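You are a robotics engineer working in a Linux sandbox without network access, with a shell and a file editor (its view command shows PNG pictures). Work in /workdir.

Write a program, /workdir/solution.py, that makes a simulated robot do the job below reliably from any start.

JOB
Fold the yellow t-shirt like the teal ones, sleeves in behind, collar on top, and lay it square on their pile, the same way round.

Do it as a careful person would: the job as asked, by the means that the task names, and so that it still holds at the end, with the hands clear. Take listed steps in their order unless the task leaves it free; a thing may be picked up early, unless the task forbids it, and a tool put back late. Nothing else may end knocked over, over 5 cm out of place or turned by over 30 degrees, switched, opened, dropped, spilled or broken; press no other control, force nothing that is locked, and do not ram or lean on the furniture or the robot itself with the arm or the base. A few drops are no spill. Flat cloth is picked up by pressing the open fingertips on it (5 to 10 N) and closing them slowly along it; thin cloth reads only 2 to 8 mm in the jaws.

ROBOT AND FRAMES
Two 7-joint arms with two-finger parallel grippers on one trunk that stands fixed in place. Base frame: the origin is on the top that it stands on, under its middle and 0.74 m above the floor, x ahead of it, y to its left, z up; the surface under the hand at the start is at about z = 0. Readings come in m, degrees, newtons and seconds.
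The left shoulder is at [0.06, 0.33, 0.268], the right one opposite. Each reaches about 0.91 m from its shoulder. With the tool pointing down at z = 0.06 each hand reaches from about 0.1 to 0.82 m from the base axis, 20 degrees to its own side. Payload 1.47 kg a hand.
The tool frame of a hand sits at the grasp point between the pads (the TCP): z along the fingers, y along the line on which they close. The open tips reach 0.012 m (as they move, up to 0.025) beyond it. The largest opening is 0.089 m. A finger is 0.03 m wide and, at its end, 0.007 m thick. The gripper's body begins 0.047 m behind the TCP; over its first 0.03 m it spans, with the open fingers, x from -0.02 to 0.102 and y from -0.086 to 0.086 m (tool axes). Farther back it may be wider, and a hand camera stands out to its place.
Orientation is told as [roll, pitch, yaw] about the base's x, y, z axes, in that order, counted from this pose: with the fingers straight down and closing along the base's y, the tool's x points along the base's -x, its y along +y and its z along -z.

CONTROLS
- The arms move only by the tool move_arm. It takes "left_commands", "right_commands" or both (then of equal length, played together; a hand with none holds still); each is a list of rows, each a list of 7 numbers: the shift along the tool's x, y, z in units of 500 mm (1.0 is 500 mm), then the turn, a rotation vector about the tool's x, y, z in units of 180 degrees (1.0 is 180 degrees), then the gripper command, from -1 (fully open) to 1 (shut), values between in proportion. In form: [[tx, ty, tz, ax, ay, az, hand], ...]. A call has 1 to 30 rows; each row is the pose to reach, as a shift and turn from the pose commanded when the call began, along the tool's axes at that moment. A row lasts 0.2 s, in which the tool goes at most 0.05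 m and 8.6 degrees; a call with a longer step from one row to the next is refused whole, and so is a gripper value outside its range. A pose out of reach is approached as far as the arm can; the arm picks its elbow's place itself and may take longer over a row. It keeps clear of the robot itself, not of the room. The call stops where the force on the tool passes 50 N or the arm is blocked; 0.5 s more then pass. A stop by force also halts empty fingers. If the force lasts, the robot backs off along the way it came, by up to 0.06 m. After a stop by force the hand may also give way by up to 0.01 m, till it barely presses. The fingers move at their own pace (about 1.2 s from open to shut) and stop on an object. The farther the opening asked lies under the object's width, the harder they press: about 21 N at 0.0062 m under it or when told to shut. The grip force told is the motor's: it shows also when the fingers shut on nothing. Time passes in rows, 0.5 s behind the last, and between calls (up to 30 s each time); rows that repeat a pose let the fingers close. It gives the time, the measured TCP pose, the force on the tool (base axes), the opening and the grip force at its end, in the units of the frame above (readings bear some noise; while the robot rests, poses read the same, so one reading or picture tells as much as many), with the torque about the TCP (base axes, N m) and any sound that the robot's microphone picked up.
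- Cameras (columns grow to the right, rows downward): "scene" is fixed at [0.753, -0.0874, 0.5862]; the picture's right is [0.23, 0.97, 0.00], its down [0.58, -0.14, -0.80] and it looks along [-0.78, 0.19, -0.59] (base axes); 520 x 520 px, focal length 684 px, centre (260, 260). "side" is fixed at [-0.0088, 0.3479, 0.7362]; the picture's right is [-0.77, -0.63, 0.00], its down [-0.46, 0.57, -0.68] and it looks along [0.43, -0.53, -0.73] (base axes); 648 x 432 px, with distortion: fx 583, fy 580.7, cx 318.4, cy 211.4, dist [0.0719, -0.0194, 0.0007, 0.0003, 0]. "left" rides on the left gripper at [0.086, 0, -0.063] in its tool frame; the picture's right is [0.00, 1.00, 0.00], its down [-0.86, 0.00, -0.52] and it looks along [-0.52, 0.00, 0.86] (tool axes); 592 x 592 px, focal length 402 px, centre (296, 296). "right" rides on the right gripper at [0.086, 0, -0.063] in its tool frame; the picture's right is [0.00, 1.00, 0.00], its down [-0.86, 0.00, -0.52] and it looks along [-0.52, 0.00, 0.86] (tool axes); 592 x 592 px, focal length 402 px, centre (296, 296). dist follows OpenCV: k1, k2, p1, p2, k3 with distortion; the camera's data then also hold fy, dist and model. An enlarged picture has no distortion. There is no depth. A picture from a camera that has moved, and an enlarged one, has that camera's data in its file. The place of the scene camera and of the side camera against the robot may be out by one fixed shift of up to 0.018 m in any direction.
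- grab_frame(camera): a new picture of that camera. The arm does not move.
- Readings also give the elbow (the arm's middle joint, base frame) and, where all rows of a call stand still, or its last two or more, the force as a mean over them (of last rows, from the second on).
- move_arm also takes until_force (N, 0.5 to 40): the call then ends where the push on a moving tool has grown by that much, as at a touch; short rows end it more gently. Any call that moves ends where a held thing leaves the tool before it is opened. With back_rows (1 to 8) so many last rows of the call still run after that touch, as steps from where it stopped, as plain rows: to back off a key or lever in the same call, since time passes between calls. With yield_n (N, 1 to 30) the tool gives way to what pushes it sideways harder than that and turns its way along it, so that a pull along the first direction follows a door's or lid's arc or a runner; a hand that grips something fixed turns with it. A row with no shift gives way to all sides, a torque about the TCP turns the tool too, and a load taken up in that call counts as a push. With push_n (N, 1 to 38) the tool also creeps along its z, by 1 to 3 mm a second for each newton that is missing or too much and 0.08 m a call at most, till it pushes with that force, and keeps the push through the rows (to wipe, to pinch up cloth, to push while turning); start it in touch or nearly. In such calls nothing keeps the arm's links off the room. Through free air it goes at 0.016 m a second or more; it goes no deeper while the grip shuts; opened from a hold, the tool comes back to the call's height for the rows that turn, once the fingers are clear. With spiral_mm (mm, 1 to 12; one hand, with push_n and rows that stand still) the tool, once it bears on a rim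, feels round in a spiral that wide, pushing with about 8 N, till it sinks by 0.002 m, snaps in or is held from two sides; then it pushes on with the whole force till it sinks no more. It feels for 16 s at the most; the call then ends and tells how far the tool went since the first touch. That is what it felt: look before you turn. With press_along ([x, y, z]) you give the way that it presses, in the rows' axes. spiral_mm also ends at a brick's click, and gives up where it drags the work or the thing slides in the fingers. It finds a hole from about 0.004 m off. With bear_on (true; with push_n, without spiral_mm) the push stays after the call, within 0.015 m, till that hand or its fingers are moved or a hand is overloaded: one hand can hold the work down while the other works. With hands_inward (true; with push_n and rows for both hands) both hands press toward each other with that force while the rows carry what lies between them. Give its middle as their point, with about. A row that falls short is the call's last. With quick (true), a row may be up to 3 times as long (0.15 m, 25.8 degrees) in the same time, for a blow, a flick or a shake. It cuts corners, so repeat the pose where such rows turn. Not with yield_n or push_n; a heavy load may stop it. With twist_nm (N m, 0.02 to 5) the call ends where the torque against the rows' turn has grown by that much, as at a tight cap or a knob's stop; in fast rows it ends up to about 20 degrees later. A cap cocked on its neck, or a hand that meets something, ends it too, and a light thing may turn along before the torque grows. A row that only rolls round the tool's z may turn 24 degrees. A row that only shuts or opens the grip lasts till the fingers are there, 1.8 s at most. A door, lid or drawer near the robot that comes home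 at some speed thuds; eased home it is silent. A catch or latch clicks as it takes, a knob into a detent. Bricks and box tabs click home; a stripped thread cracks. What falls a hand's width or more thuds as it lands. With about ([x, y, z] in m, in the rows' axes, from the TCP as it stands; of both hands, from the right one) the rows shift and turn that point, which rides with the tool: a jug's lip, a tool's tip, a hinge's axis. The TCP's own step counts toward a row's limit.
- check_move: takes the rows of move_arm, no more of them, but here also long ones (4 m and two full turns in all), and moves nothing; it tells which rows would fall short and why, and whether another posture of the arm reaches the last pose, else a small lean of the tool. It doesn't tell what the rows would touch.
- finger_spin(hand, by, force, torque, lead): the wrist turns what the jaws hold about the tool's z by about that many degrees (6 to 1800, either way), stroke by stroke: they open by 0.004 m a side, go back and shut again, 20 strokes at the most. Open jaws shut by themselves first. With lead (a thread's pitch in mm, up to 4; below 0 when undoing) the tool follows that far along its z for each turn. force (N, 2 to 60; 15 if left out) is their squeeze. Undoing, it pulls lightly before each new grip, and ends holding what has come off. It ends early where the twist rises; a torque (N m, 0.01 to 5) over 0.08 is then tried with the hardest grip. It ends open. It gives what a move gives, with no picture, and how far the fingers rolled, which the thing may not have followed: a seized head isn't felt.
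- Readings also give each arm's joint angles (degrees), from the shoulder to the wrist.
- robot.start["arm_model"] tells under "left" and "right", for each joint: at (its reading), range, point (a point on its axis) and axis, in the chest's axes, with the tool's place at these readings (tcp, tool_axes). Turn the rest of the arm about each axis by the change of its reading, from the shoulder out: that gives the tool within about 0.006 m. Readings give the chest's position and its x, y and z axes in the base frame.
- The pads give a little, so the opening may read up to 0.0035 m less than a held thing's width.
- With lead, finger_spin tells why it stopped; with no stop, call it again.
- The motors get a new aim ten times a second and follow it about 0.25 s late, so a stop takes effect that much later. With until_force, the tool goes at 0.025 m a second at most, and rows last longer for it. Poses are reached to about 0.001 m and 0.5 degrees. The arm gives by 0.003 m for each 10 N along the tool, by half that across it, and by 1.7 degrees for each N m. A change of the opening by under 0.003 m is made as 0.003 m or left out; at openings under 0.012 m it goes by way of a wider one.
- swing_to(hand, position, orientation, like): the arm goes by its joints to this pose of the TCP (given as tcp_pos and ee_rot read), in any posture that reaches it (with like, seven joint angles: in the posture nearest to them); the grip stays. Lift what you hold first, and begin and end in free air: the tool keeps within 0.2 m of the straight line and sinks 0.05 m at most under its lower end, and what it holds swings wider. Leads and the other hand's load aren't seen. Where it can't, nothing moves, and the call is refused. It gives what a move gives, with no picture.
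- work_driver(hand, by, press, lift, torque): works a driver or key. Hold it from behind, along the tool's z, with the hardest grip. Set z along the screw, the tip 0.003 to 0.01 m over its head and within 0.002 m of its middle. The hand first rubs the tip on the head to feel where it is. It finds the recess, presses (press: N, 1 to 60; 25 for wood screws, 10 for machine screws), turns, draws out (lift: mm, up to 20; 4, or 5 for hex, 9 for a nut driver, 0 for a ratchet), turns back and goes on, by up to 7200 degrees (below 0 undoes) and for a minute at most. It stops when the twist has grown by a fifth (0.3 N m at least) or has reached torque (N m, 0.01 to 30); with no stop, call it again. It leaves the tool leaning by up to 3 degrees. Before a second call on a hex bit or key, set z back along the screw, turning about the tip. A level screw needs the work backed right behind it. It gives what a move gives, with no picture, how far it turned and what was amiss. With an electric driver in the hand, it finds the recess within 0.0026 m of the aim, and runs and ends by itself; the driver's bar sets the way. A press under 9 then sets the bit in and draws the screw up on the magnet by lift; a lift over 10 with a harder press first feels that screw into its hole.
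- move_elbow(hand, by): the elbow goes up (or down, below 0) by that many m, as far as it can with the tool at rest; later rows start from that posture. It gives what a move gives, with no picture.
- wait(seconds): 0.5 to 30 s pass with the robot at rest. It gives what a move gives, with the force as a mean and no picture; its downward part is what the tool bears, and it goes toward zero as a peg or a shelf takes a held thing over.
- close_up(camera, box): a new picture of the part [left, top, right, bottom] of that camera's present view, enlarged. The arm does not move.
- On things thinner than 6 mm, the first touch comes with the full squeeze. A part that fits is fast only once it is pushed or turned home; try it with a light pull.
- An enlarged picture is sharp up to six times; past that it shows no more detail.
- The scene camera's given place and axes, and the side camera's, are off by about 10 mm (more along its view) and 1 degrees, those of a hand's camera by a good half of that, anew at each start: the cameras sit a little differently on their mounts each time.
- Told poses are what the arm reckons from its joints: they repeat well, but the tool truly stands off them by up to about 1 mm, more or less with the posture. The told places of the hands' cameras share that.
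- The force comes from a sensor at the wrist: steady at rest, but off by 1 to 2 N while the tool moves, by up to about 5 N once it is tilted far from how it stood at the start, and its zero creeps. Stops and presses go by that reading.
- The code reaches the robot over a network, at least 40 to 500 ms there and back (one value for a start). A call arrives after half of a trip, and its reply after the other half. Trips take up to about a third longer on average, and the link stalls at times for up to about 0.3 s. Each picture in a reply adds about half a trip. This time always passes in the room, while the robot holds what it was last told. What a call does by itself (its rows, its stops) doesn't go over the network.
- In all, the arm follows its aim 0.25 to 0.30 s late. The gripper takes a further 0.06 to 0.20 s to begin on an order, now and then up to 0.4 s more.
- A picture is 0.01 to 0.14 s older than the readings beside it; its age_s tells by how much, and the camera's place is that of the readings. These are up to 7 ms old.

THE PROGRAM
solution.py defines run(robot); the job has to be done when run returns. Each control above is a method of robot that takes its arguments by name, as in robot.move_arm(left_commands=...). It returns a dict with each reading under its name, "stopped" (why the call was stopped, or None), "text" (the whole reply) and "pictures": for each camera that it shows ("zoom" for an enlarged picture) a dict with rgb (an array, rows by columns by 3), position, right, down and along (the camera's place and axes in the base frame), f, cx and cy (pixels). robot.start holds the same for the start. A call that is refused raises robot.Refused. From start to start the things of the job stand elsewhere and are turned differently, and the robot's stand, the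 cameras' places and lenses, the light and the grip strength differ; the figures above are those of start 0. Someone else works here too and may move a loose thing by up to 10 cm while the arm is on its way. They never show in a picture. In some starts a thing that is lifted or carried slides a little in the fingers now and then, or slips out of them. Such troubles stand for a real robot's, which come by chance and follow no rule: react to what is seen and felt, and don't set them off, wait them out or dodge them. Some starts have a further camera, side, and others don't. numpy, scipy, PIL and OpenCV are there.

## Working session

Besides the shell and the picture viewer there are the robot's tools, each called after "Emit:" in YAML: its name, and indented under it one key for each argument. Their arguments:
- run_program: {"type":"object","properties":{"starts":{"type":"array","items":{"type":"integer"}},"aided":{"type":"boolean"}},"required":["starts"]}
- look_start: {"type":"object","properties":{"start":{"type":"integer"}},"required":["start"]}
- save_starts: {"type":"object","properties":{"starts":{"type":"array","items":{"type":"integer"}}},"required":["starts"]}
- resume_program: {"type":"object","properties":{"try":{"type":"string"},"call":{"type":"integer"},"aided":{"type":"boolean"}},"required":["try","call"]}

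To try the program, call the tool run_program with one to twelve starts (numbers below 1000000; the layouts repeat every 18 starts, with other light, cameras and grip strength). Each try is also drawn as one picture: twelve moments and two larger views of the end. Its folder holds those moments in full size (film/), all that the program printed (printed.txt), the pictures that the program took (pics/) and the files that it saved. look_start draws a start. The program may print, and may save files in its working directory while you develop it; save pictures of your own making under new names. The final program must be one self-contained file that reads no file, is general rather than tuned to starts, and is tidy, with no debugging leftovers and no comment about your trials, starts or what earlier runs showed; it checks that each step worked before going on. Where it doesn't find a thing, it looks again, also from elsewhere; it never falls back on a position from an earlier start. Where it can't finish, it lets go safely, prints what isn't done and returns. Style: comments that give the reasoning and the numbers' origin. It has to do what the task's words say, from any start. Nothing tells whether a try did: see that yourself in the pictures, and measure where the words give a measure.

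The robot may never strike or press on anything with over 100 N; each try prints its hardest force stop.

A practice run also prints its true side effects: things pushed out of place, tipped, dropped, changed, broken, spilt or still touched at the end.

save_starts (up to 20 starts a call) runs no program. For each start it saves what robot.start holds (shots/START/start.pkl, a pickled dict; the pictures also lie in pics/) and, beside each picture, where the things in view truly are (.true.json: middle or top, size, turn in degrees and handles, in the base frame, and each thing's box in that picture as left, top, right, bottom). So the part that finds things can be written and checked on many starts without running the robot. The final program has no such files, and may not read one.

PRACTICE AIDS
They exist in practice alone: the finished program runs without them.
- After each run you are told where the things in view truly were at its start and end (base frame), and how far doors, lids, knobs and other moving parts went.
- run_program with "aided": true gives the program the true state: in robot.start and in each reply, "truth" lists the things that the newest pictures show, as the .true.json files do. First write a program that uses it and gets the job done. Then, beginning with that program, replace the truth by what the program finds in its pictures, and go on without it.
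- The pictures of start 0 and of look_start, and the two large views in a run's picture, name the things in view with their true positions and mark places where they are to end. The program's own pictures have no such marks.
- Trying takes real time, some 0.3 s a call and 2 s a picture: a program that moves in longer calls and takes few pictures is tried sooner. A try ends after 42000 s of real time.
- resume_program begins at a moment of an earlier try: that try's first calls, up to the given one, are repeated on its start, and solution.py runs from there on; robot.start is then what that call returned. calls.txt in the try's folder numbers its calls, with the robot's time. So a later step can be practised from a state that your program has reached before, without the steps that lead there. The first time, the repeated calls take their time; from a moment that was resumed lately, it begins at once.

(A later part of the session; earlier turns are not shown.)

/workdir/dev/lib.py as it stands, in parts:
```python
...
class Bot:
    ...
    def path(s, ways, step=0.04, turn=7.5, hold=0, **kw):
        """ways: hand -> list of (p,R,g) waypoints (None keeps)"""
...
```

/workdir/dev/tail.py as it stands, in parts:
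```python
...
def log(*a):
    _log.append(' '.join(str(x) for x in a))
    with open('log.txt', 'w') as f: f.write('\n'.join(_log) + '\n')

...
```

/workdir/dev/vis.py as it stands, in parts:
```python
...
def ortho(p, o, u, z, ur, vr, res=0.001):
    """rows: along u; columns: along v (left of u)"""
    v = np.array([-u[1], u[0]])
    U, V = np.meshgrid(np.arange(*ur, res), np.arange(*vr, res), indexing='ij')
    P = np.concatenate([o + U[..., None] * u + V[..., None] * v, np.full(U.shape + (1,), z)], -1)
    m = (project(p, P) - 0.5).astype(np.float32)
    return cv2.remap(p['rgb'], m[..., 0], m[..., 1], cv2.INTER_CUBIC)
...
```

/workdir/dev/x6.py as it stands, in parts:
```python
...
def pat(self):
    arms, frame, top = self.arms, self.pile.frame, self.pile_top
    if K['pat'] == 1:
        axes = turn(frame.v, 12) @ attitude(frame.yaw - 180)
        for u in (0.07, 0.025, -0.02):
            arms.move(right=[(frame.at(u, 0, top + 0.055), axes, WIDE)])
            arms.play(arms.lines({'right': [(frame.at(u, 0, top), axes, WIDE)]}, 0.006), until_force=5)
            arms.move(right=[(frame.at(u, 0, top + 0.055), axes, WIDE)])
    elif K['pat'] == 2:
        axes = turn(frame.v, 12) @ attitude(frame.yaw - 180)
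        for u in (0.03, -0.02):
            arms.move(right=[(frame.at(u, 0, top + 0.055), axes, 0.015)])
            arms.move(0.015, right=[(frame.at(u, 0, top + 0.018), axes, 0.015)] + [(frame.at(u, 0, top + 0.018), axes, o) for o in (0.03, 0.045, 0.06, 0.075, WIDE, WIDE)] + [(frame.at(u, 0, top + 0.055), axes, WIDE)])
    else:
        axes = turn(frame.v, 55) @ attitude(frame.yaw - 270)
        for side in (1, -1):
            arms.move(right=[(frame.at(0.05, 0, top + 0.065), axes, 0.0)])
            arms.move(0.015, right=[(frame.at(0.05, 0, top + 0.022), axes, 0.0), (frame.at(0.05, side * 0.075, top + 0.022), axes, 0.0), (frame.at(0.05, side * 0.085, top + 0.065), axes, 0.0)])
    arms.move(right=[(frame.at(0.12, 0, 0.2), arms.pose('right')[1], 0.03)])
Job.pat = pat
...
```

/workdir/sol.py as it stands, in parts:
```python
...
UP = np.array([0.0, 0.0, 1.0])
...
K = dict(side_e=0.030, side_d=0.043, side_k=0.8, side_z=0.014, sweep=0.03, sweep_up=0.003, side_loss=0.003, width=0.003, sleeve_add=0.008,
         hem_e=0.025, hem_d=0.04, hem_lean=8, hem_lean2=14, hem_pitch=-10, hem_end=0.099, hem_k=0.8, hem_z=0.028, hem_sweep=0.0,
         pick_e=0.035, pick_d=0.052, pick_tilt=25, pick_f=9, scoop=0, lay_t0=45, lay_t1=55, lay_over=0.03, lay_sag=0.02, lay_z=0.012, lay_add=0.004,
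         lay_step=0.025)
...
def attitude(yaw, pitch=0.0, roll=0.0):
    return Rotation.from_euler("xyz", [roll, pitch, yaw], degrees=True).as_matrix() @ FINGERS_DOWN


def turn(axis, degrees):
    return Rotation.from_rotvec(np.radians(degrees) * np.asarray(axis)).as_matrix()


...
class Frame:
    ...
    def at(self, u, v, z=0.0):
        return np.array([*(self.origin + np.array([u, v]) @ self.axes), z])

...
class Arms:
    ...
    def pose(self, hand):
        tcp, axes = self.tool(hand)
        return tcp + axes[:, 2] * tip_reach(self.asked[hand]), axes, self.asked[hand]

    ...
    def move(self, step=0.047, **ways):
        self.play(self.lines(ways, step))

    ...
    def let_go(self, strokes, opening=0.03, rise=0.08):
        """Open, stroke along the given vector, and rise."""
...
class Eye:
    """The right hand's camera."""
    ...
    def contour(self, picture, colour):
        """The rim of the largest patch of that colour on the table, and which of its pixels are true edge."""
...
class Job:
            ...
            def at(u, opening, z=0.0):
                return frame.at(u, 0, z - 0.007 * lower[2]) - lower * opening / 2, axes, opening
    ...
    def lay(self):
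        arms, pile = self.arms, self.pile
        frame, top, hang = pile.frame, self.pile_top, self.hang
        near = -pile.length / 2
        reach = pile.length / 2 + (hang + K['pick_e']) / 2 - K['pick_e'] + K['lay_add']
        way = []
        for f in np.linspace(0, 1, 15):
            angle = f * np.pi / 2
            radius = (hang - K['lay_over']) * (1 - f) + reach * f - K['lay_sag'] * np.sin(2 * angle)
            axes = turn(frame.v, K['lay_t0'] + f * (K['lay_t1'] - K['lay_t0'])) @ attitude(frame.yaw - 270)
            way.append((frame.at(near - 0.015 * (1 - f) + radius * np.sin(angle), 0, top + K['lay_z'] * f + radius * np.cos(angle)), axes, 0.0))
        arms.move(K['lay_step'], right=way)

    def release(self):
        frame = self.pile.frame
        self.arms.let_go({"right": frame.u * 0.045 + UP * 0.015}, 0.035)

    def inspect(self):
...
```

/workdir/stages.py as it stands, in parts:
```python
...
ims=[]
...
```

```bash
cd /workdir; python3 - <<'E'
s=open('sol.py').read()
s=s.replace("hem_pitch=-10","hem_pitch=-15")
s=s.replace('''        way = []
        for f in np.linspace(0, 1, 15):''','''        distance = np.linalg.norm(frame.at(near + reach, 0)[:2] - [0.06, -0.33])
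        self.tilt = min(K['lay_t1'], np.interp(distance, [0.38, 0.47], [60, 42]))
        way = []
        for f in np.linspace(0, 1, 15):''')
s=s.replace("f * (K['lay_t1'] - K['lay_t0'])","f * (self.tilt - K['lay_t0'])")
s=s.replace('''        self.arms.let_go({"right": frame.u * 0.045 + UP * 0.015}, 0.035)
''','''        tip, axes, _ = self.arms.pose("right")
        clear = tip + frame.u * 0.04 + UP * 0.02
        way = [(tip, axes, 0.03)] * 3 + [(clear, turn(frame.v, -8) @ axes, 0.03), (clear + UP * 0.07, turn(frame.v, -30) @ axes, 0.03)]
        self.arms.move(0.02, right=way)
''')
open('sol.py','w').write(s)
s=open('dev/x6.py').read()
s=s.replace("axes = turn(frame.v, 55) @ attitude(frame.yaw - 270)","axes = turn(frame.v, self.tilt) @ attitude(frame.yaw - 270)")
s=s.replace("arms.move(right=[(frame.at(0.12, 0, 0.2), arms.pose('right')[1], 0.03)])","arms.move(right=[(frame.at(0.1, 0, 0.2), attitude(frame.yaw - 240), 0.03)])")
open('dev/x6.py','w').write(s)
E
cat sol.py dev/tail.py dev/x6.py > solution.py; time python3 dev/fake.py 0 1 2 3 4 7 8 9 10 12 15 17 2>&1 | head -40
```

```text
0 ok, t = 119.0 /tmp/tmp3z1ussa3
1 ok, t = 122.6 /tmp/tmp_amoilit
2 ok, t = 113.3 /tmp/tmpvo2bvuj2
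3 ok, t = 119.0 /tmp/tmp7ii7gklq
4 ok, t = 117.3 /tmp/tmputd398ip
7 ok, t = 120.7 /tmp/tmpbyohuit8
8 ok, t = 113.8 /tmp/tmp3qs41ur1
9 ok, t = 114.8 /tmp/tmpyeb0aqfu
10 ok, t = 115.8 /tmp/tmprqpedhbw
12 ok, t = 113.7 /tmp/tmpdi2pc6ga
15 ok, t = 120.3 /tmp/tmp48tfxq22
17 ok, t = 111.9 /tmp/tmpuj6_hfrx
real	0m11.154s
user	0m10.553s
sys	0m0.609s
```

Emit:
run_program:
  starts: [0,1,2,3,4,7,8,9,10,12,15,17]
  aided: true

```text
start 0: the program ran to its end; ended at 131 s after 59 calls; force stops 0; side effects: none; picture: runs/006_start0/film.png
truly, at the start (base frame, m): yellow t-shirt middle [0.278, 0.023, 0.002], its own corners (two of the hem, then the upper outer ends) [[0.452, 0.209, 0.002], [0.507, -0.087, 0.003], [0.221, -0.222, 0.003], [0.137, 0.231, 0.003]], the middle of its top edge [0.101, -0.01, 0.002], 100% lying open; folded teal t-shirt middle [0.425, -0.343, 0.03], turned 94.0 degrees; folded teal t-shirt middle [0.42, -0.35, 0.01], turned 91.0 degrees
truly, at the end (base frame, m): yellow t-shirt middle [0.432, -0.344, 0.053], its own corners (two of the hem, then the upper outer ends) [[0.331, -0.393, 0.05], [0.327, -0.289, 0.055], [0.426, -0.38, 0.049], [0.418, -0.304, 0.053]], the middle of its top edge [0.332, -0.333, 0.052], 27% lying open; folded teal t-shirt middle [0.426, -0.343, 0.03], turned 94.0 degrees; folded teal t-shirt middle [0.42, -0.349, 0.01], turned 91.0 degrees

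start 1: the program ran to its end; ended at 129 s after 61 calls; force stops 0; side effects: none; picture: runs/006_start1/film.png
truly, at the start (base frame, m): yellow t-shirt middle [0.351, 0.04, 0.002], its own corners (two of the hem, then the upper outer ends) [[0.523, 0.227, 0.002], [0.581, -0.068, 0.003], [0.296, -0.205, 0.003], [0.208, 0.246, 0.003]], the middle of its top edge [0.175, 0.005, 0.002], 100% lying open; folded teal t-shirt middle [0.424, -0.419, 0.03], turned 76.0 degrees; folded teal t-shirt middle [0.42, -0.423, 0.01], turned 73.0 degrees
truly, at the end (base frame, m): yellow t-shirt middle [0.431, -0.422, 0.054], its own corners (two of the hem, then the upper outer ends) [[0.335, -0.471, 0.042], [0.354, -0.36, 0.049], [0.406, -0.461, 0.045], [0.427, -0.377, 0.055]], the middle of its top edge [0.333, -0.396, 0.042], 27% lying open; folded teal t-shirt middle [0.425, -0.419, 0.03], turned 76.0 degrees; folded teal t-shirt middle [0.421, -0.423, 0.01], turned 73.0 degrees

start 2: the program ran to its end; ended at 115 s after 54 calls; force stops 0; side effects: none; picture: runs/006_start2/film.png
truly, at the start (base frame, m): yellow t-shirt middle [0.293, -0.067, 0.002], its own corners (two of the hem, then the upper outer ends) [[0.467, 0.119, 0.002], [0.522, -0.177, 0.003], [0.236, -0.312, 0.003], [0.152, 0.141, 0.003]], the middle of its top edge [0.116, -0.1, 0.002], 100% lying open; folded teal t-shirt middle [0.362, -0.463, 0.03], turned 120.0 degrees; folded teal t-shirt middle [0.362, -0.47, 0.01], turned 118.0 degrees
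truly, at the end (base frame, m): yellow t-shirt middle [0.364, -0.456, 0.054], its own corners (two of the hem, then the upper outer ends) [[0.315, -0.562, 0.053], [0.278, -0.481, 0.052], [0.374, -0.503, 0.049], [0.336, -0.423, 0.054]], the middle of its top edge [0.27, -0.497, 0.044], 28% lying open; folded teal t-shirt middle [0.363, -0.463, 0.03], turned 120.0 degrees; folded teal t-shirt middle [0.362, -0.47, 0.01], turned 117.0 degrees
truly, parts that move: brown mailer left inner wall turns from 90 (shut) to 0 (open) degrees: 0 at the start, 0 to 0 on the way, 0 at the end; brown mailer left wall top turns from 90 (shut) to 0 (open) degrees: 0 at the start, 0 to 0 on the way, 0 at the end; brown mailer left outer wall turns from 90 (shut) to 0 (open) degrees: -0 at the start, -0 to -0 on the way, -0 at the end; brown mailer left back ear turns from 90 (shut) to 0 (open) degrees: 0 at the start, 0 to 0 on the way, 0 at the end; brown mailer left lid wing turns from 90 (shut) to 0 (open) degrees: 0 at the start, 0 to 0 on the way, 0 at the end; brown mailer left front ear turns from 90 (shut) to 0 (open) degrees: -0 at the start, -0 to -0 on the way, -0 at the end

start 3: the program ran to its end; ended at 129 s after 59 calls; force stops 0; side effects: none; picture: runs/006_start3/film.png
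truly, at the start (base frame, m): yellow t-shirt middle [0.27, 0.044, 0.002], its own corners (two of the hem, then the upper outer ends) [[0.459, 0.215, 0.002], [0.489, -0.085, 0.003], [0.193, -0.195, 0.003], [0.146, 0.263, 0.003]], the middle of its top edge [0.091, 0.026, 0.002], 100% lying open; folded teal t-shirt middle [0.391, -0.335, 0.03], turned 85.0 degrees; folded teal t-shirt middle [0.386, -0.34, 0.01], turned 83.0 degrees
truly, at the end (base frame, m): yellow t-shirt middle [0.396, -0.344, 0.053], its own corners (two of the hem, then the upper outer ends) [[0.327, -0.372, 0.047], [0.325, -0.293, 0.044], [0.382, -0.381, 0.046], [0.38, -0.302, 0.051]], the middle of its top edge [0.302, -0.343, 0.046], 27% lying open; folded teal t-shirt middle [0.392, -0.335, 0.03], turned 85.0 degrees; folded teal t-shirt middle [0.386, -0.34, 0.01], turned 83.0 degrees

start 4: the program ran to its end; ended at 133 s after 56 calls; force stops 0; side effects: none; picture: runs/006_start4/film.png
truly, at the start (base frame, m): yellow t-shirt middle [0.28, -0.043, 0.002], its own corners (two of the hem, then the upper outer ends) [[0.447, 0.149, 0.002], [0.513, -0.145, 0.003], [0.232, -0.29, 0.003], [0.131, 0.159, 0.003]], the middle of its top edge [0.105, -0.083, 0.002], 100% lying open; folded teal t-shirt middle [0.345, -0.474, 0.03], turned 82.0 degrees; folded teal t-shirt middle [0.34, -0.478, 0.01], turned 79.0 degrees
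truly, at the end (base frame, m): yellow t-shirt middle [0.348, -0.472, 0.056], its own corners (two of the hem, then the upper outer ends) [[0.244, -0.503, 0.05], [0.268, -0.449, 0.064], [0.326, -0.508, 0.051], [0.34, -0.439, 0.053]], the middle of its top edge [0.245, -0.462, 0.066], 25% lying open; folded teal t-shirt middle [0.344, -0.474, 0.03], turned 82.0 degrees; folded teal t-shirt middle [0.339, -0.478, 0.01], turned 79.0 degrees

start 7: the program ran to its end; ended at 131 s after 60 calls; force stops 0; side effects: none; picture: runs/006_start7/film.png
truly, at the start (base frame, m): yellow t-shirt middle [0.373, 0.031, 0.002], its own corners (two of the hem, then the upper outer ends) [[0.571, 0.191, 0.002], [0.585, -0.11, 0.003], [0.283, -0.204, 0.003], [0.261, 0.256, 0.003]], the middle of its top edge [0.193, 0.022, 0.002], 100% lying open; folded teal t-shirt middle [0.376, -0.371, 0.03], turned 109.0 degrees; folded teal t-shirt middle [0.373, -0.382, 0.01], turned 107.0 degrees
truly, at the end (base frame, m): yellow t-shirt middle [0.366, -0.378, 0.055], its own corners (two of the hem, then the upper outer ends) [[0.28, -0.44, 0.036], [0.264, -0.375, 0.045], [0.373, -0.425, 0.053], [0.338, -0.341, 0.056]], the middle of its top edge [0.273, -0.404, 0.048], 26% lying open; folded teal t-shirt middle [0.377, -0.371, 0.03], turned 109.0 degrees; folded teal t-shirt middle [0.374, -0.382, 0.01], turned 106.0 degrees

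start 8: the program ran to its end; ended at 125 s after 55 calls; force stops 0; side effects: none; picture: runs/006_start8/film.png
truly, at the start (base frame, m): yellow t-shirt middle [0.34, 0.057, 0.002], its own corners (two of the hem, then the upper outer ends) [[0.552, 0.199, 0.002], [0.538, -0.102, 0.003], [0.229, -0.168, 0.003], [0.249, 0.292, 0.003]], the middle of its top edge [0.16, 0.065, 0.002], 100% lying open; folded teal t-shirt middle [0.438, -0.37, 0.03], turned 99.0 degrees; folded teal t-shirt middle [0.433, -0.379, 0.01], turned 96.0 degrees
truly, at the end (base frame, m): yellow t-shirt middle [0.472, -0.365, 0.054], its own corners (two of the hem, then the upper outer ends) [[0.386, -0.433, 0.046], [0.374, -0.33, 0.047], [0.463, -0.402, 0.05], [0.443, -0.328, 0.059]], the middle of its top edge [0.372, -0.374, 0.043], 27% lying open; folded teal t-shirt middle [0.439, -0.369, 0.03], turned 99.0 degrees; folded teal t-shirt middle [0.434, -0.379, 0.01], turned 96.0 degrees

start 9: the program ran to its end; ended at 125 s after 55 calls; force stops 0; side effects: none; picture: runs/006_start9/film.png
truly, at the start (base frame, m): yellow t-shirt middle [0.285, 0.018, 0.002], its own corners (two of the hem, then the upper outer ends) [[0.482, 0.179, 0.002], [0.498, -0.122, 0.003], [0.196, -0.217, 0.003], [0.172, 0.242, 0.003]], the middle of its top edge [0.105, 0.008, 0.002], 100% lying open; folded teal t-shirt middle [0.276, -0.391, 0.03], turned 80.0 degrees; folded teal t-shirt middle [0.271, -0.395, 0.01], turned 77.0 degrees
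truly, at the end (base frame, m): yellow t-shirt middle [0.29, -0.384, 0.056], its own corners (two of the hem, then the upper outer ends) [[0.195, -0.447, 0.05], [0.203, -0.36, 0.046], [0.279, -0.414, 0.048], [0.274, -0.341, 0.054]], the middle of its top edge [0.196, -0.379, 0.053], 25% lying open; folded teal t-shirt middle [0.276, -0.391, 0.03], turned 80.0 degrees; folded teal t-shirt middle [0.271, -0.395, 0.01], turned 77.0 degrees

start 10: the program ran to its end; ended at 111 s after 55 calls; force stops 0; side effects: none; picture: runs/006_start10/film.png
truly, at the start (base frame, m): yellow t-shirt middle [0.288, -0.018, 0.002], its own corners (two of the hem, then the upper outer ends) [[0.444, 0.183, 0.002], [0.527, -0.107, 0.002], [0.254, -0.267, 0.003], [0.128, 0.175, 0.003]], the middle of its top edge [0.115, -0.068, 0.002], 100% lying open; folded teal t-shirt middle [0.269, -0.433, 0.03], turned 59.0 degrees; folded teal t-shirt middle [0.268, -0.438, 0.01], turned 57.0 degrees
truly, at the end (base frame, m): yellow t-shirt middle [0.27, -0.44, 0.055], its own corners (two of the hem, then the upper outer ends) [[0.166, -0.43, 0.042], [0.217, -0.371, 0.045], [0.25, -0.465, 0.046], [0.279, -0.398, 0.053]], the middle of its top edge [0.189, -0.389, 0.069], 25% lying open; folded teal t-shirt middle [0.269, -0.433, 0.03], turned 59.0 degrees; folded teal t-shirt middle [0.267, -0.438, 0.01], turned 57.0 degrees
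truly, parts that move: brown mailer left inner wall turns from 90 (shut) to 0 (open) degrees: 0 at the start, 0 to 0 on the way, 0 at the end; brown mailer left wall top turns from 90 (shut) to 0 (open) degrees: 0 at the start, 0 to 0 on the way, 0 at the end; brown mailer left outer wall turns from 90 (shut) to 0 (open) degrees: -0 at the start, -0 to -0 on the way, -0 at the end; brown mailer left back ear turns from 90 (shut) to 0 (open) degrees: 0 at the start, 0 to 0 on the way, 0 at the end; brown mailer left front ear turns from 90 (shut) to 0 (open) degrees: -0 at the start, -0 to -0 on the way, -0 at the end; brown mailer left lid wing turns from 90 (shut) to 0 (open) degrees: 0 at the start, 0 to 0 on the way, 0 at the end

start 12: the program ran to its end; ended at 120 s after 54 calls; force stops 0; side effects: none; picture: runs/006_start12/film.png
truly, at the start (base frame, m): yellow t-shirt middle [0.255, 0.052, 0.002], its own corners (two of the hem, then the upper outer ends) [[0.492, 0.146, 0.002], [0.416, -0.145, 0.003], [0.099, -0.145, 0.003], [0.216, 0.3, 0.003]], the middle of its top edge [0.081, 0.098, 0.002], 100% lying open; folded teal t-shirt middle [0.375, -0.368, 0.03], turned 86.0 degrees; folded teal t-shirt middle [0.37, -0.372, 0.01], turned 84.0 degrees
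truly, at the end (base frame, m): yellow t-shirt middle [0.381, -0.36, 0.055], its own corners (two of the hem, then the upper outer ends) [[0.273, -0.398, 0.05], [0.301, -0.334, 0.05], [0.36, -0.411, 0.051], [0.375, -0.316, 0.059]], the middle of its top edge [0.284, -0.34, 0.062], 25% lying open; folded teal t-shirt middle [0.375, -0.368, 0.03], turned 86.0 degrees; folded teal t-shirt middle [0.37, -0.372, 0.01], turned 84.0 degrees
truly, parts that move: brown mailer left inner wall turns from 90 (shut) to 0 (open) degrees: 0 at the start, 0 to 0 on the way, 0 at the end; brown mailer left wall top turns from 90 (shut) to 0 (open) degrees: 0 at the start, 0 to 0 on the way, 0 at the end; brown mailer left outer wall turns from 90 (shut) to 0 (open) degrees: -0 at the start, -0 to -0 on the way, -0 at the end; brown mailer left back ear turns from 90 (shut) to 0 (open) degrees: 0 at the start, 0 to 0 on the way, 0 at the end; brown mailer left front ear turns from 90 (shut) to 0 (open) degrees: -0 at the start, -0 to -0 on the way, -0 at the end

start 15: the program ran to its end; ended at 133 s after 60 calls; force stops 0; side effects: none; picture: runs/006_start15/film.png
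truly, at the start (base frame, m): yellow t-shirt middle [0.293, 0.046, 0.002], its own corners (two of the hem, then the upper outer ends) [[0.465, 0.234, 0.002], [0.524, -0.061, 0.003], [0.24, -0.2, 0.003], [0.149, 0.252, 0.003]], the middle of its top edge [0.117, 0.01, 0.002], 100% lying open; folded teal t-shirt middle [0.401, -0.42, 0.03], turned 75.0 degrees; folded teal t-shirt middle [0.397, -0.423, 0.01], turned 72.0 degrees; shelf pin box middle [0.39, 0.505, 0.009], turned 174.0 degrees
truly, at the end (base frame, m): yellow t-shirt middle [0.414, -0.425, 0.054], its own corners (two of the hem, then the upper outer ends) [[0.324, -0.444, 0.042], [0.35, -0.346, 0.045], [0.392, -0.457, 0.05], [0.414, -0.401, 0.05]], the middle of its top edge [0.314, -0.397, 0.042], 26% lying open; folded teal t-shirt middle [0.401, -0.42, 0.03], turned 75.0 degrees; folded teal t-shirt middle [0.397, -0.423, 0.01], turned 72.0 degrees
truly, parts that move: brown mailer left inner wall turns from 90 (shut) to 0 (open) degrees: 0 at the start, 0 to 0 on the way, 0 at the end; brown mailer left wall top turns from 90 (shut) to 0 (open) degrees: 0 at the start, 0 to 0 on the way, 0 at the end; brown mailer left outer wall turns from 90 (shut) to 0 (open) degrees: -0 at the start, -0 to -0 on the way, -0 at the end; brown mailer left back ear turns from 90 (shut) to 0 (open) degrees: 0 at the start, 0 to 0 on the way, 0 at the end; brown mailer left front ear turns from 90 (shut) to 0 (open) degrees: -0 at the start, -0 to -0 on the way, -0 at the end

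start 17: the program ran to its end; ended at 110 s after 54 calls; force stops 0; side effects: none; picture: runs/006_start17/film.png
truly, at the start (base frame, m): yellow t-shirt middle [0.301, 0.096, 0.002], its own corners (two of the hem, then the upper outer ends) [[0.531, 0.205, 0.002], [0.474, -0.091, 0.003], [0.158, -0.111, 0.003], [0.246, 0.341, 0.003]], the middle of its top edge [0.125, 0.13, 0.002], 100% lying open; folded teal t-shirt middle [0.443, -0.353, 0.03], turned 101.0 degrees; folded teal t-shirt middle [0.439, -0.362, 0.01], turned 98.0 degrees
truly, at the end (base frame, m): yellow t-shirt middle [0.46, -0.341, 0.055], its own corners (two of the hem, then the upper outer ends) [[0.393, -0.437, 0.051], [0.351, -0.337, 0.05], [0.464, -0.379, 0.049], [0.425, -0.304, 0.063]], the middle of its top edge [0.367, -0.379, 0.048], 27% lying open; folded teal t-shirt middle [0.444, -0.353, 0.03], turned 101.0 degrees; folded teal t-shirt middle [0.439, -0.362, 0.01], turned 98.0 degrees
```

```bash
cd /workdir; cat > summ.sh <<'E'
#!/bin/bash
# usage: summ.sh RUN : mean z and top z at each picture, and the grip on the package
for d in $(ls -d runs/$1_start* | sort -t t -k3 -n); do echo -n "${d##*start}: "; grep PIC $d/log.txt | grep -E " (b-0|c0|h[r]*0) " | sed -E "s/.*PIC (\S+) .'centre': \[[^,]*, [^,]*, ([^]]*)\], 'top_z': ([0-9.]+).*/\1 \2 \3 |/" | tr '\n' ' '; grep -B1 "^fold " $d/log.txt | head -2 | grep -oE "op [0-9.]+|fold [0-9.]{5}" | tr '\n' ' '; grep "^layout" $d/log.txt | cut -d' ' -f3- | tr -d "'"; done
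E
chmod +x summ.sh; ./summ.sh 006
cat > side.py <<'E'
import cv2,numpy as np,sys,os
# usage: side.py run pic starts [out]: crops of the left camera's side views
run,nm=sys.argv[1:3]; ims=[]
for s in sys.argv[3].split(','):
    f=f'runs/{run}_start{s}/{nm}.png'
    if not os.path.exists(f): continue
    im=cv2.imread(f)
    if nm[0]!='d': im=im[::-1,::-1].copy()
    m=((im[...,2].astype(int)-im[...,0])>50)&(im[...,1]>0.5*im[...,2])&(im[...,0]<0.45*im[...,2]); m[:150 if nm[0] in 'de' else 280]=0
    n,l,st,c=cv2.connectedComponentsWithStats(m.astype(np.uint8)); i=1+st[1:,4].argmax(); x,y=c[i].astype(int)
    im=np.pad(im,((150,150),(150,150),(0,0)))
    im=cv2.resize(im[y+40:y+260,x+40:x+260],(270,270),interpolation=cv2.INTER_CUBIC) if nm[0] in 'de' else cv2.resize(im[y+150-55:y+150+85,x+150-120:x+150+120],(408,238),interpolation=cv2.INTER_CUBIC)
    cv2.putText(im,s+' '+nm,(5,20),0,0.6,(0,255,0),2); ims.append(im)
c=6 if nm[0] in 'de' else 4
while len(ims)%c: ims.append(ims[0]*0)
cv2.imwrite(sys.argv[4] if len(sys.argv)>4 else 'view/d.png',np.vstack([np.hstack(ims[i:i+c]) for i in range(0,len(ims),c)]))
E
A=0,2,17,3,10,12,15,1,4,9,7,8; RES=0.00095 COLS=6 OUT=view/h.png python3 stages.py 006 h0,hr0 $A; python3 side.py 006 g0 $A view/g.png; python3 side.py 006 p0 $A view/p.png; python3 side.py 006 d0 $A view/d.png
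```

```text
0: b-0 0.007 0.027 | c0 0.015 0.057 | h0 0.055 0.08 | hr0 0.053 0.073 | op 0.0092 fold 0.175 {pat: 1}
1: b-0 0.007 0.029 | c0 0.014 0.053 | h0 0.057 0.084 | hr0 0.054 0.075 | op 0.0067 fold 0.182 {scoop: 1, pick_tilt: 42, pick_d: 0.05, pat: 1}
2: b-0 0.007 0.029 | c0 0.014 0.052 | h0 0.055 0.078 | hr0 0.054 0.079 | op 0.0044 fold 0.183 {pat: 2}
3: b-0 0.007 0.025 | c0 0.014 0.049 | h0 0.057 0.082 | hr0 0.053 0.076 | op 0.0071 fold 0.182 {pick_tilt: 33, pick_e: 0.04, pick_d: 0.06, pat: 1, lay_over: 0.045, lay_sag: 0.035}
4: b-0 0.007 0.029 | c0 0.015 0.054 | h0 0.059 0.089 | hr0 0.056 0.077 | op 0.0067 fold 0.178 {scoop: 1, pick_tilt: 42, pick_d: 0.05, pat: 2, pick_e: 0.045}
7: b-0 0.007 0.029 | c0 0.014 0.056 | h0 0.057 0.08 | hr0 0.055 0.077 | op 0.0052 fold 0.181 {scoop: 1, pick_tilt: 48, pick_d: 0.05, pick_e: 0.055, pat: 1, lay_t0: 55, lay_t1: 58}
8: b-0 0.007 0.03 | c0 0.014 0.049 | h0 0.055 0.083 | hr0 0.054 0.079 | op 0.0076 fold 0.180 {scoop: 1, pick_tilt: 42, pick_d: 0.05, pick_e: 0.03, pat: 3, lay_t0: 10, lay_over: 0.045, lay_sag: 0.035}
9: b-0 0.007 0.031 | c0 0.015 0.052 | h0 0.058 0.087 | hr0 0.056 0.078 | op 0.008 fold 0.176 {scoop: 1, pick_tilt: 42, pick_d: 0.05, pat: 3, pick_e: 0.045}
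10: b-0 0.007 0.03 | c0 0.015 0.055 | h0 0.058 0.088 | hr0 0.055 0.076 | op 0.0073 fold 0.176 {pick_tilt: 33, pick_e: 0.04, pick_d: 0.06, pat: 2}
12: b-0 0.007 0.03 | c0 0.015 0.057 | h0 0.056 0.08 | hr0 0.055 0.076 | op 0.0065 fold 0.175 {pat: 2, width: -0.008, lay_over: 0.045, lay_sag: 0.035}
15: b-0 0.007 0.029 | c0 0.015 0.05 | h0 0.057 0.08 | hr0 0.054 0.074 | op 0.0068 fold 0.179 {pat: 1, lay_t0: 10, lay_over: 0.01, lay_sag: 0.005, hem_sweep: 0.02}
17: b-0 0.007 0.027 | c0 0.014 0.053 | h0 0.056 0.083 | hr0 0.055 0.078 | op 0.0064 fold 0.183 {pat: 3}
```

View /workdir/view/h.png

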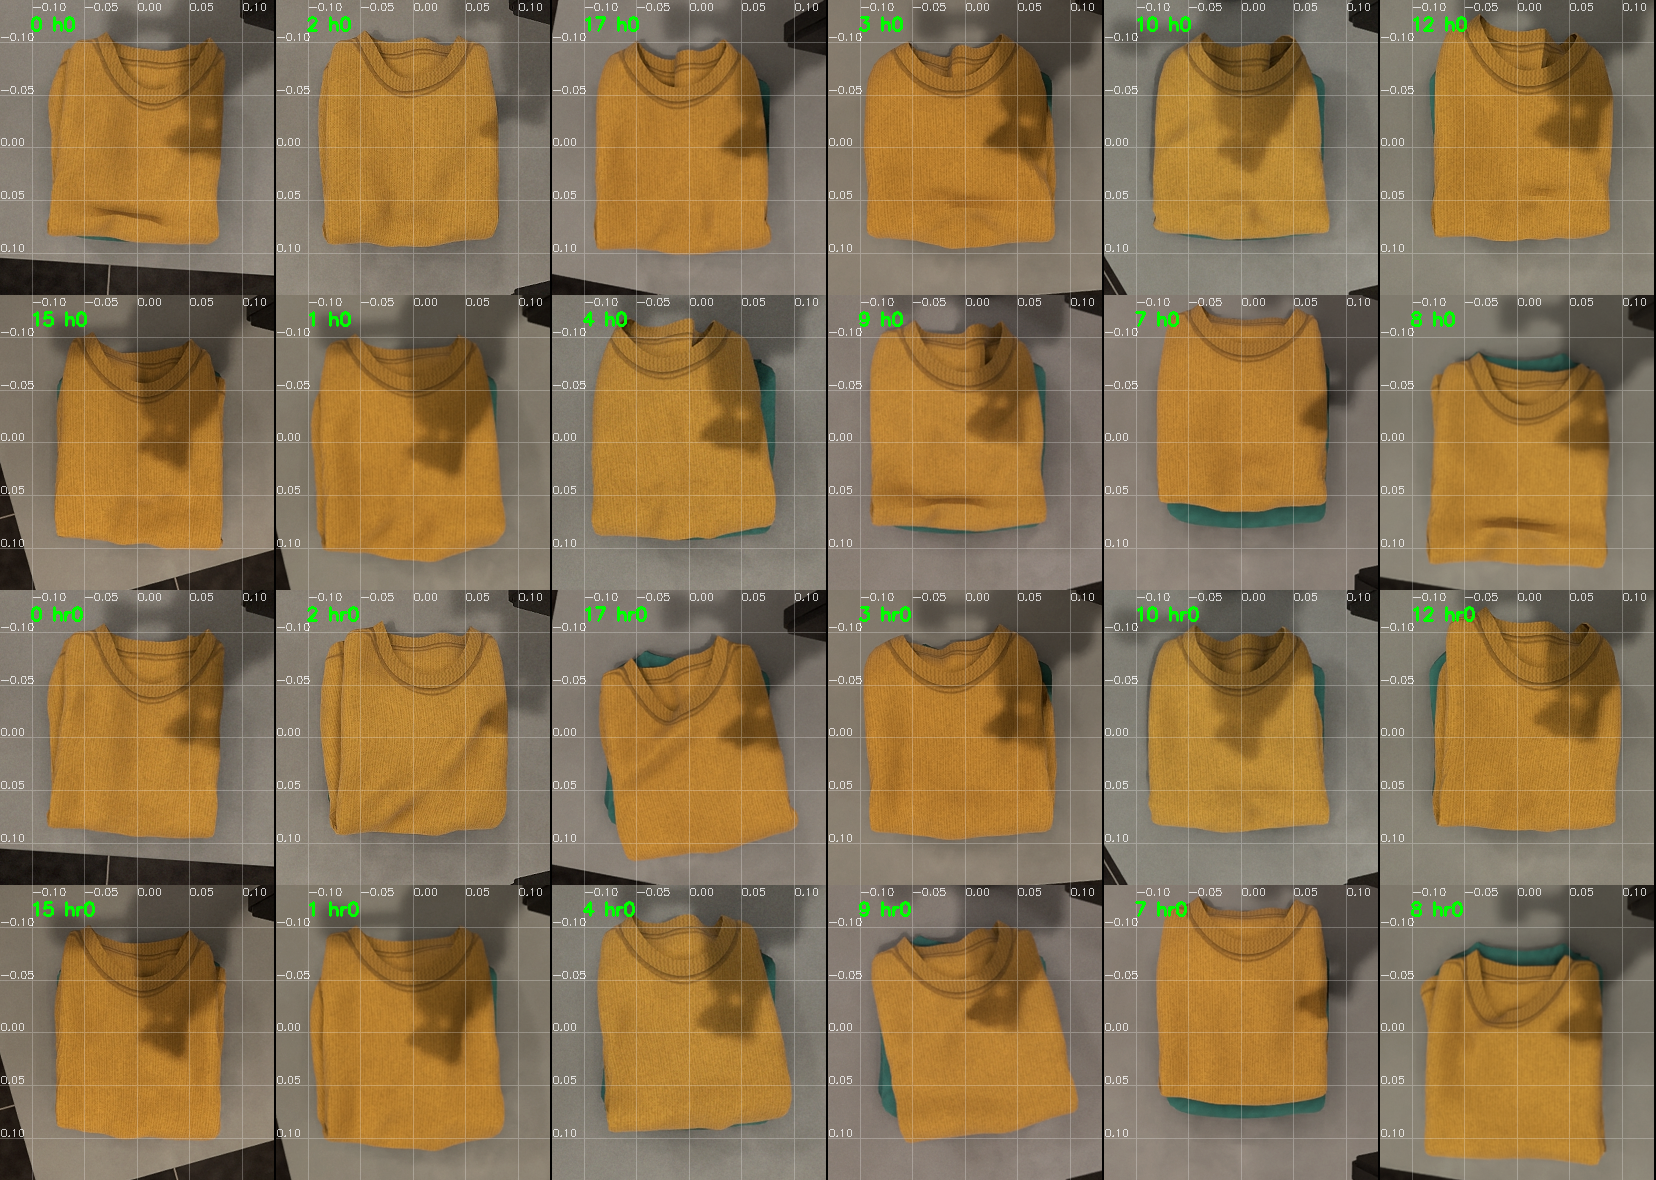

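View /workdir/view/g.png

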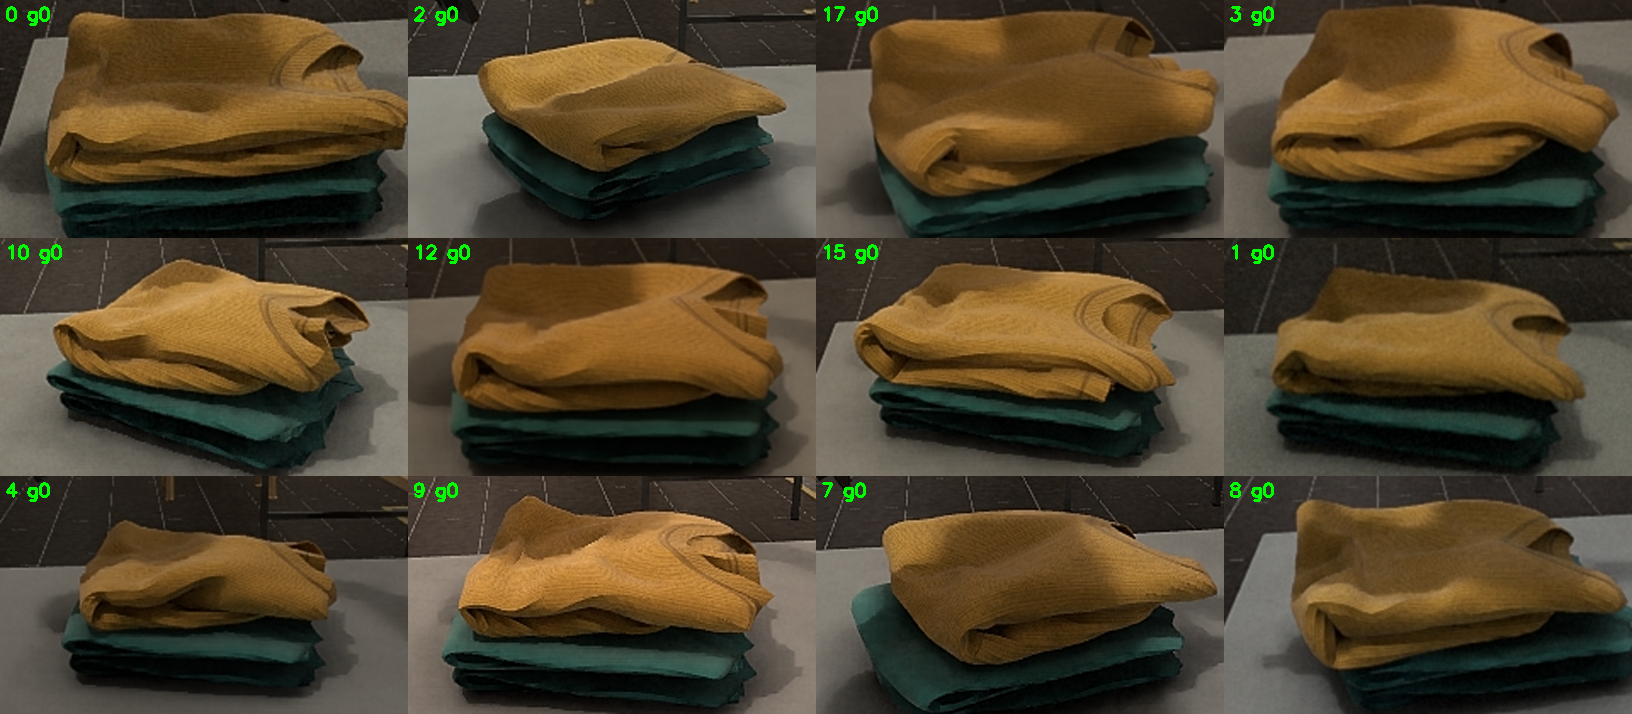

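View /workdir/view/p.png

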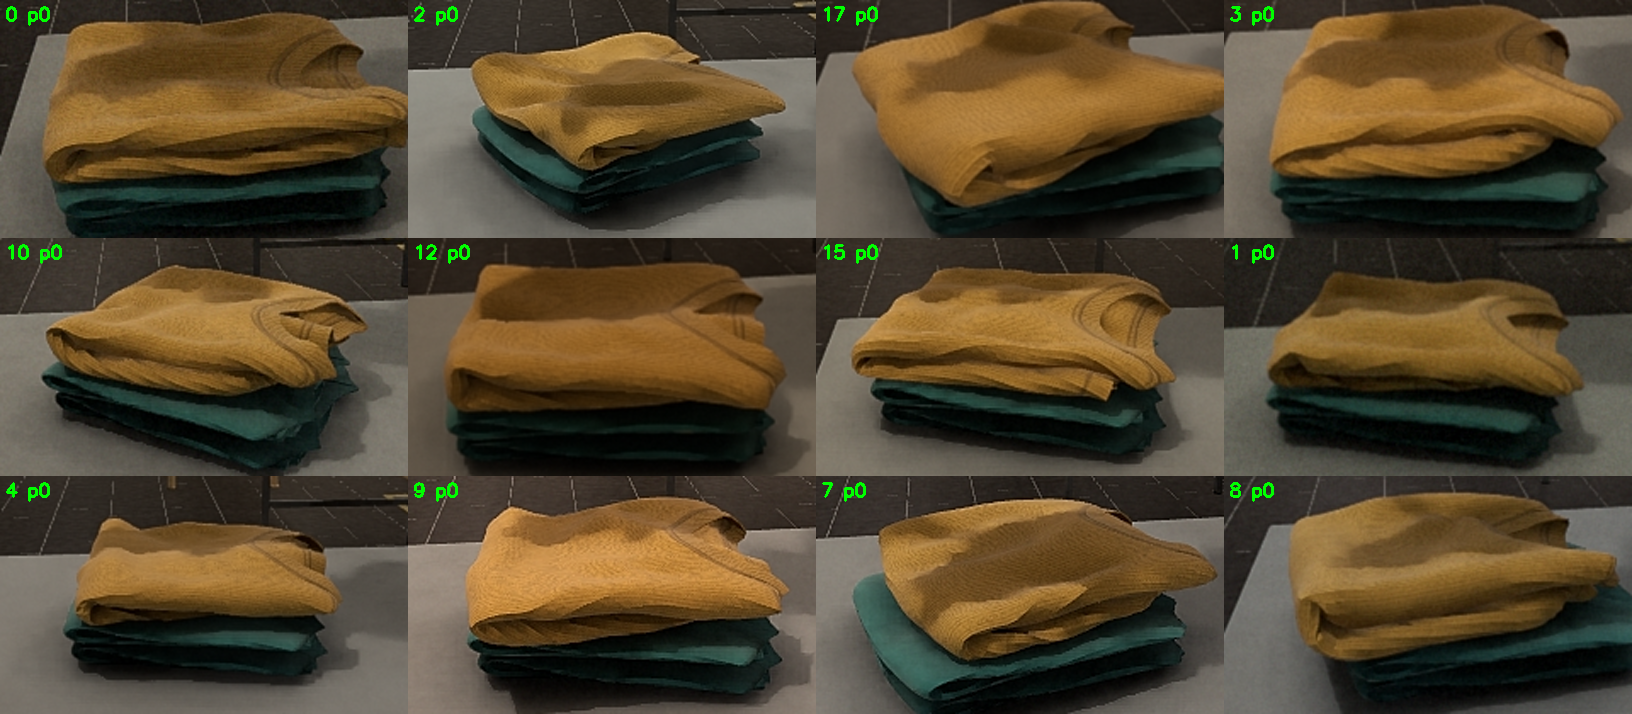

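```bash
cd /workdir; python3 - <<'E'
import pickle,glob,re,numpy as np,sys,cv2
sys.path.insert(0,'dev'); from vis import *
import importlib.util, json
import sol
for n in range(18):
    s=pickle.load(open(f'shots/{n}/start.pkl','rb')); p=s['pictures']['right']
    r,pt,y=s['right_ee_rot']; A=sol.attitude(y,pt,r)
    print(n,p['f'],p['rgb'].shape[0],(A.T@(np.array(p['position'])-s['right_tcp_pos'])).round(3),(A.T@p['along']).round(2),s['arm_model']['right']['point'][0],'dist' in p, end=' | ' if n%2==0 else '\n')
print([k for k in s if k!='arm_model'])
ops={}
for f in sorted(glob.glob('runs/00[56]_start*/log.txt')):
    L=open(f).read().split('\n'); k=0
    for i,l in enumerate(L):
        if 'push_n' in l and 'move_arm' in l:
            for m in L[i+1:i+3]:
                if m.startswith('      '): ops.setdefault((k,m.split()[0]),[]).append(round(1000*float(re.search(r'op ([0-9.]+)',m).group(1)),1))
                else: break
            k+=1
for k in ops: print(k,sorted(ops[k]))
# is the outline clear of rim and fingers in the views?
eye=sol.Eye(None)
for d in sorted(glob.glob('runs/006_start*')):
    out=[]
    for nm,c in (('a0','yellow'),('a1','yellow'),('a1','teal'),('a2','teal'),('a3','yellow'),('b+0','yellow'),('b-0','yellow'),('c0','yellow'),('h0','yellow')):
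        px,cl=eye.contour(pickle.load(open(f'{d}/{nm}.pkl','rb')),c); out.append('%s %.2f'%(nm,1-cl.mean()))
    print(d[5:],*out, re.search(r'res ([0-9.]{6})',open(d+'/log.txt').read()).group(0))
ims=[]
for n in (5,13,14,16):
    s=pickle.load(open(f'shots/{n}/start.pkl','rb'))
    t=[t for f in glob.glob(f'shots/{n}/pics/*.true.json') for t in json.load(open(f))['things'] if 'yellow' in t['name']][0]
    o=np.array(t['neck'][:2]); u=np.mean(t['own_corners'][:2],0)[:2]-o; u/=np.linalg.norm(u)
    ims.append(ortho(s['pictures']['scene'],o,u,0.003,(-0.04,0.14),(-0.13,0.13),0.0008))
cv2.imwrite('view/a.png',np.hstack(ims)[:,:,::-1])
E
grep -h -E "^(shirt|pile)" runs/006_start*/log.txt | cut -c1-100
```

```text
0 402.3 592 [ 0.087  0.    -0.063] [-0.52  0.    0.86] [0.06, -0.33, 0.0] False | 1 402.3 592 [ 0.086 -0.    -0.063] [-0.52  0.    0.86] [0.06, -0.33, 0.0] False
2 402.3 592 [ 0.085 -0.    -0.063] [-0.52  0.    0.86] [0.06, -0.33, 0.0] False | 3 402.3 592 [ 0.087 -0.001 -0.063] [-0.52 -0.    0.86] [0.06, -0.33, 0.0] False
4 402.3 592 [ 0.086 -0.    -0.063] [-0.52 -0.    0.86] [0.06, -0.33, 0.0] False | 5 402.3 592 [ 0.086 -0.    -0.063] [-0.52  0.    0.86] [0.06, -0.33, 0.0] False
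6 402.3 592 [ 0.086  0.    -0.063] [-0.52  0.    0.86] [0.06, -0.33, 0.0] False | 7 402.3 592 [ 0.087  0.    -0.063] [-0.52 -0.    0.86] [0.06, -0.33, 0.0] False
8 402.3 592 [ 0.086  0.    -0.063] [-0.52  0.    0.86] [0.06, -0.33, 0.0] False | 9 402.3 592 [ 0.086 -0.    -0.063] [-0.52 -0.    0.86] [0.06, -0.33, 0.0] False
10 402.3 592 [ 0.086  0.001 -0.063] [-0.52 -0.    0.86] [0.06, -0.33, 0.0] False | 11 402.3 592 [ 0.086  0.    -0.063] [-0.52  0.    0.86] [0.06, -0.33, 0.0] False
12 402.3 592 [ 0.087  0.    -0.063] [-0.52  0.    0.86] [0.06, -0.33, 0.0] False | 13 402.3 592 [ 0.086 -0.    -0.063] [-0.52 -0.    0.85] [0.06, -0.33, 0.0] False
14 402.3 592 [ 0.087  0.    -0.063] [-0.52  0.    0.86] [0.06, -0.33, 0.0] False | 15 402.3 592 [ 0.086  0.    -0.063] [-0.52  0.    0.86] [0.06, -0.33, 0.0] False
16 402.3 592 [ 0.087  0.    -0.063] [-0.52 -0.    0.86] [0.06, -0.33, 0.0] False | 17 402.3 592 [ 0.086 -0.001 -0.063] [-0.52 -0.    0.86] [0.06, -0.33, 0.0] False
['stopped', 'text', 't', 'left_tcp_pos', 'left_ee_rot', 'left_ft_force', 'left_ft_torque', 'left_opening', 'left_grip_force', 'left_joint angles', 'left_elbow', 'right_tcp_pos', 'right_ee_rot', 'right_ft_force', 'right_ft_torque', 'right_opening', 'right_grip_force', 'right_joint angles', 'right_elbow', 'chest position', 'chest axes', 'pictures']
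(0, 'l') [2.8, 2.9, 3.2, 3.2, 3.2, 3.5, 3.5, 3.6, 3.6, 3.6, 3.6, 3.9, 3.9, 3.9, 3.9, 4.0, 4.0, 4.0, 4.1, 4.4, 4.4, 4.8, 5.3]
(0, 'r') [3.2, 3.2, 3.2, 3.2, 3.6, 3.6, 3.6, 3.6, 3.6, 3.6, 3.6, 3.9, 4.0, 4.0, 4.0, 4.1, 4.1, 4.3, 4.3, 4.3, 4.4, 4.4, 5.3]
(1, 'l') [3.1, 3.2, 3.2, 3.2, 3.2, 3.2, 3.5, 3.5, 3.5, 3.6, 3.6, 3.6, 3.6, 3.6, 3.6, 3.7, 3.9, 4.0, 4.0, 4.0, 4.1, 4.4, 4.8]
(1, 'r') [3.2, 3.2, 3.2, 3.5, 3.5, 3.5, 3.6, 3.6, 3.6, 3.7, 3.9, 4.0, 4.0, 4.0, 4.0, 4.1, 4.3, 4.3, 4.4, 4.4, 4.8, 5.5, 5.6]
(2, 'l') [3.5, 3.5, 3.5, 3.5, 3.5, 3.6, 3.6, 3.6, 3.6, 3.9, 4.0, 4.0, 4.0, 4.0, 4.0, 4.1, 4.1, 4.4, 4.4, 4.7, 4.8, 4.8, 6.9]
(2, 'r') [3.5, 3.6, 3.6, 3.6, 3.6, 3.6, 3.7, 3.9, 3.9, 4.0, 4.0, 4.0, 4.0, 4.0, 4.0, 4.0, 4.1, 4.3, 4.3, 4.4, 4.4, 4.8, 5.5]
(3, 'r') [0.7, 4.4, 4.8, 4.9, 6.4, 6.4, 6.7, 7.1, 7.3, 7.6, 7.6, 7.7, 8.1, 8.4, 8.5, 10.3, 11.3]
shirt [ 0.1044 -0.0069] 9.613725469955082 L 0.3779261052349429 collar 0.012749449488986462 cuff 0.08
pile [ 0.424  -0.3419] 2.3902270661256075 0.18665727560783135 0.16366892675564307 [-0.002  -0.001   
shirt [0.1791 0.0044] 11.519439382742155 L 0.3815041391408269 collar 0.013392052376771288 cuff 0.087
pile [ 0.4271 -0.4187] -14.223214873544345 0.18716823279276124 0.16448190262040924 [-0.0022 -0.001  
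shirt [ 0.1183 -0.0657] 15.76025396129761 L 0.37941065649354117 collar 0.012799171796872118 cuff 0.0
pile [ 0.2697 -0.4325] -31.41422794515241 0.18862138519263807 0.1647942375731596 [-0.0019 -0.0011  0
shirt [0.0828 0.0985] -14.81022211620503 L 0.3814246360899325 collar 0.013586228748582787 cuff 0.086
pile [ 0.376  -0.3656] -4.8064105923218055 0.18859516598351805 0.16592542362106483 [-0.002  -0.0011 
shirt [0.1198 0.0098] 11.781586102105845 L 0.3814086557158648 collar 0.013101607358027447 cuff 0.087
pile [ 0.4037 -0.4189] -15.331158440910409 0.18797332374778977 0.1641725057747844 [-0.0022 -0.0012  
shirt [0.1285 0.1275] -10.90495501830272 L 0.37980749656232105 collar 0.013501305799777494 cuff 0.08
pile [ 0.4447 -0.3519] 10.292528764362403 0.18722347632685926 0.16427545932697957 [-0.002  -0.001   
shirt [ 0.1199 -0.0992] 10.752319363737344 L 0.38063125182869106 collar 0.013118288746669052 cuff 0.
pile [ 0.3627 -0.4614] 29.859037851264038 0.18816422880355177 0.1646972458182744 [-0.0019 -0.0009  0
shirt [0.0933 0.0257] 5.6887224064946516 L 0.3825291644473911 collar 0.013239840640740247 cuff 0.088
pile [ 0.3921 -0.3354] -5.558267589933769 0.18861728234058742 0.16606422171116997 [-0.0021 -0.001   
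shirt [ 0.1098 -0.0823] 12.690877045991947 L 0.3789977980779018 collar 0.012978578577098913 cuff 0.0
pile [ 0.346  -0.4738] -8.941531104094311 0.18735054081837782 0.1637156818829724 [-0.0021 -0.001   0
shirt [0.1945 0.0227] 2.699783394541685 L 0.37978316401090617 collar 0.01370785129316913 cuff 0.0867
pile [ 0.376  -0.3691] 18.47271282053567 0.18801486056996636 0.16479214122571542 [-0.002  -0.0011  0
shirt [0.1651 0.0653] -2.453878521620558 L 0.38003866265006453 collar 0.013466406616967536 cuff 0.08
pile [ 0.4403 -0.3671] 8.50422039938239 0.1869253636403501 0.16403219725242485 [-0.0022 -0.0011  0.0
shirt [0.1098 0.0094] 2.6589481048993533 L 0.37817565172078965 collar 0.012615848618409014 cuff 0.08
pile [ 0.2766 -0.3899] -10.885212888078472 0.1855289480392121 0.1626807772921966 [-0.0023 -0.0011  0Traceback (most recent call last):
  File "<stdin>", line 25, in <module>
  File "/workdir/sol.py", line 297, in contour
    clear = ~self.hidden(picture)[best[:, 1], best[:, 0]]
             ~~~~~~~~~~~^^^^^^^^^
  File "/workdir/sol.py", line 268, in hidden
    half, reach = picture["opening"] / 2, tip_reach(picture["opening"])
                  ~~~~~~~~~~~~~~~~~~~^~~
TypeError: unsupported operand type(s) for /: 'NoneType' and 'int'
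```

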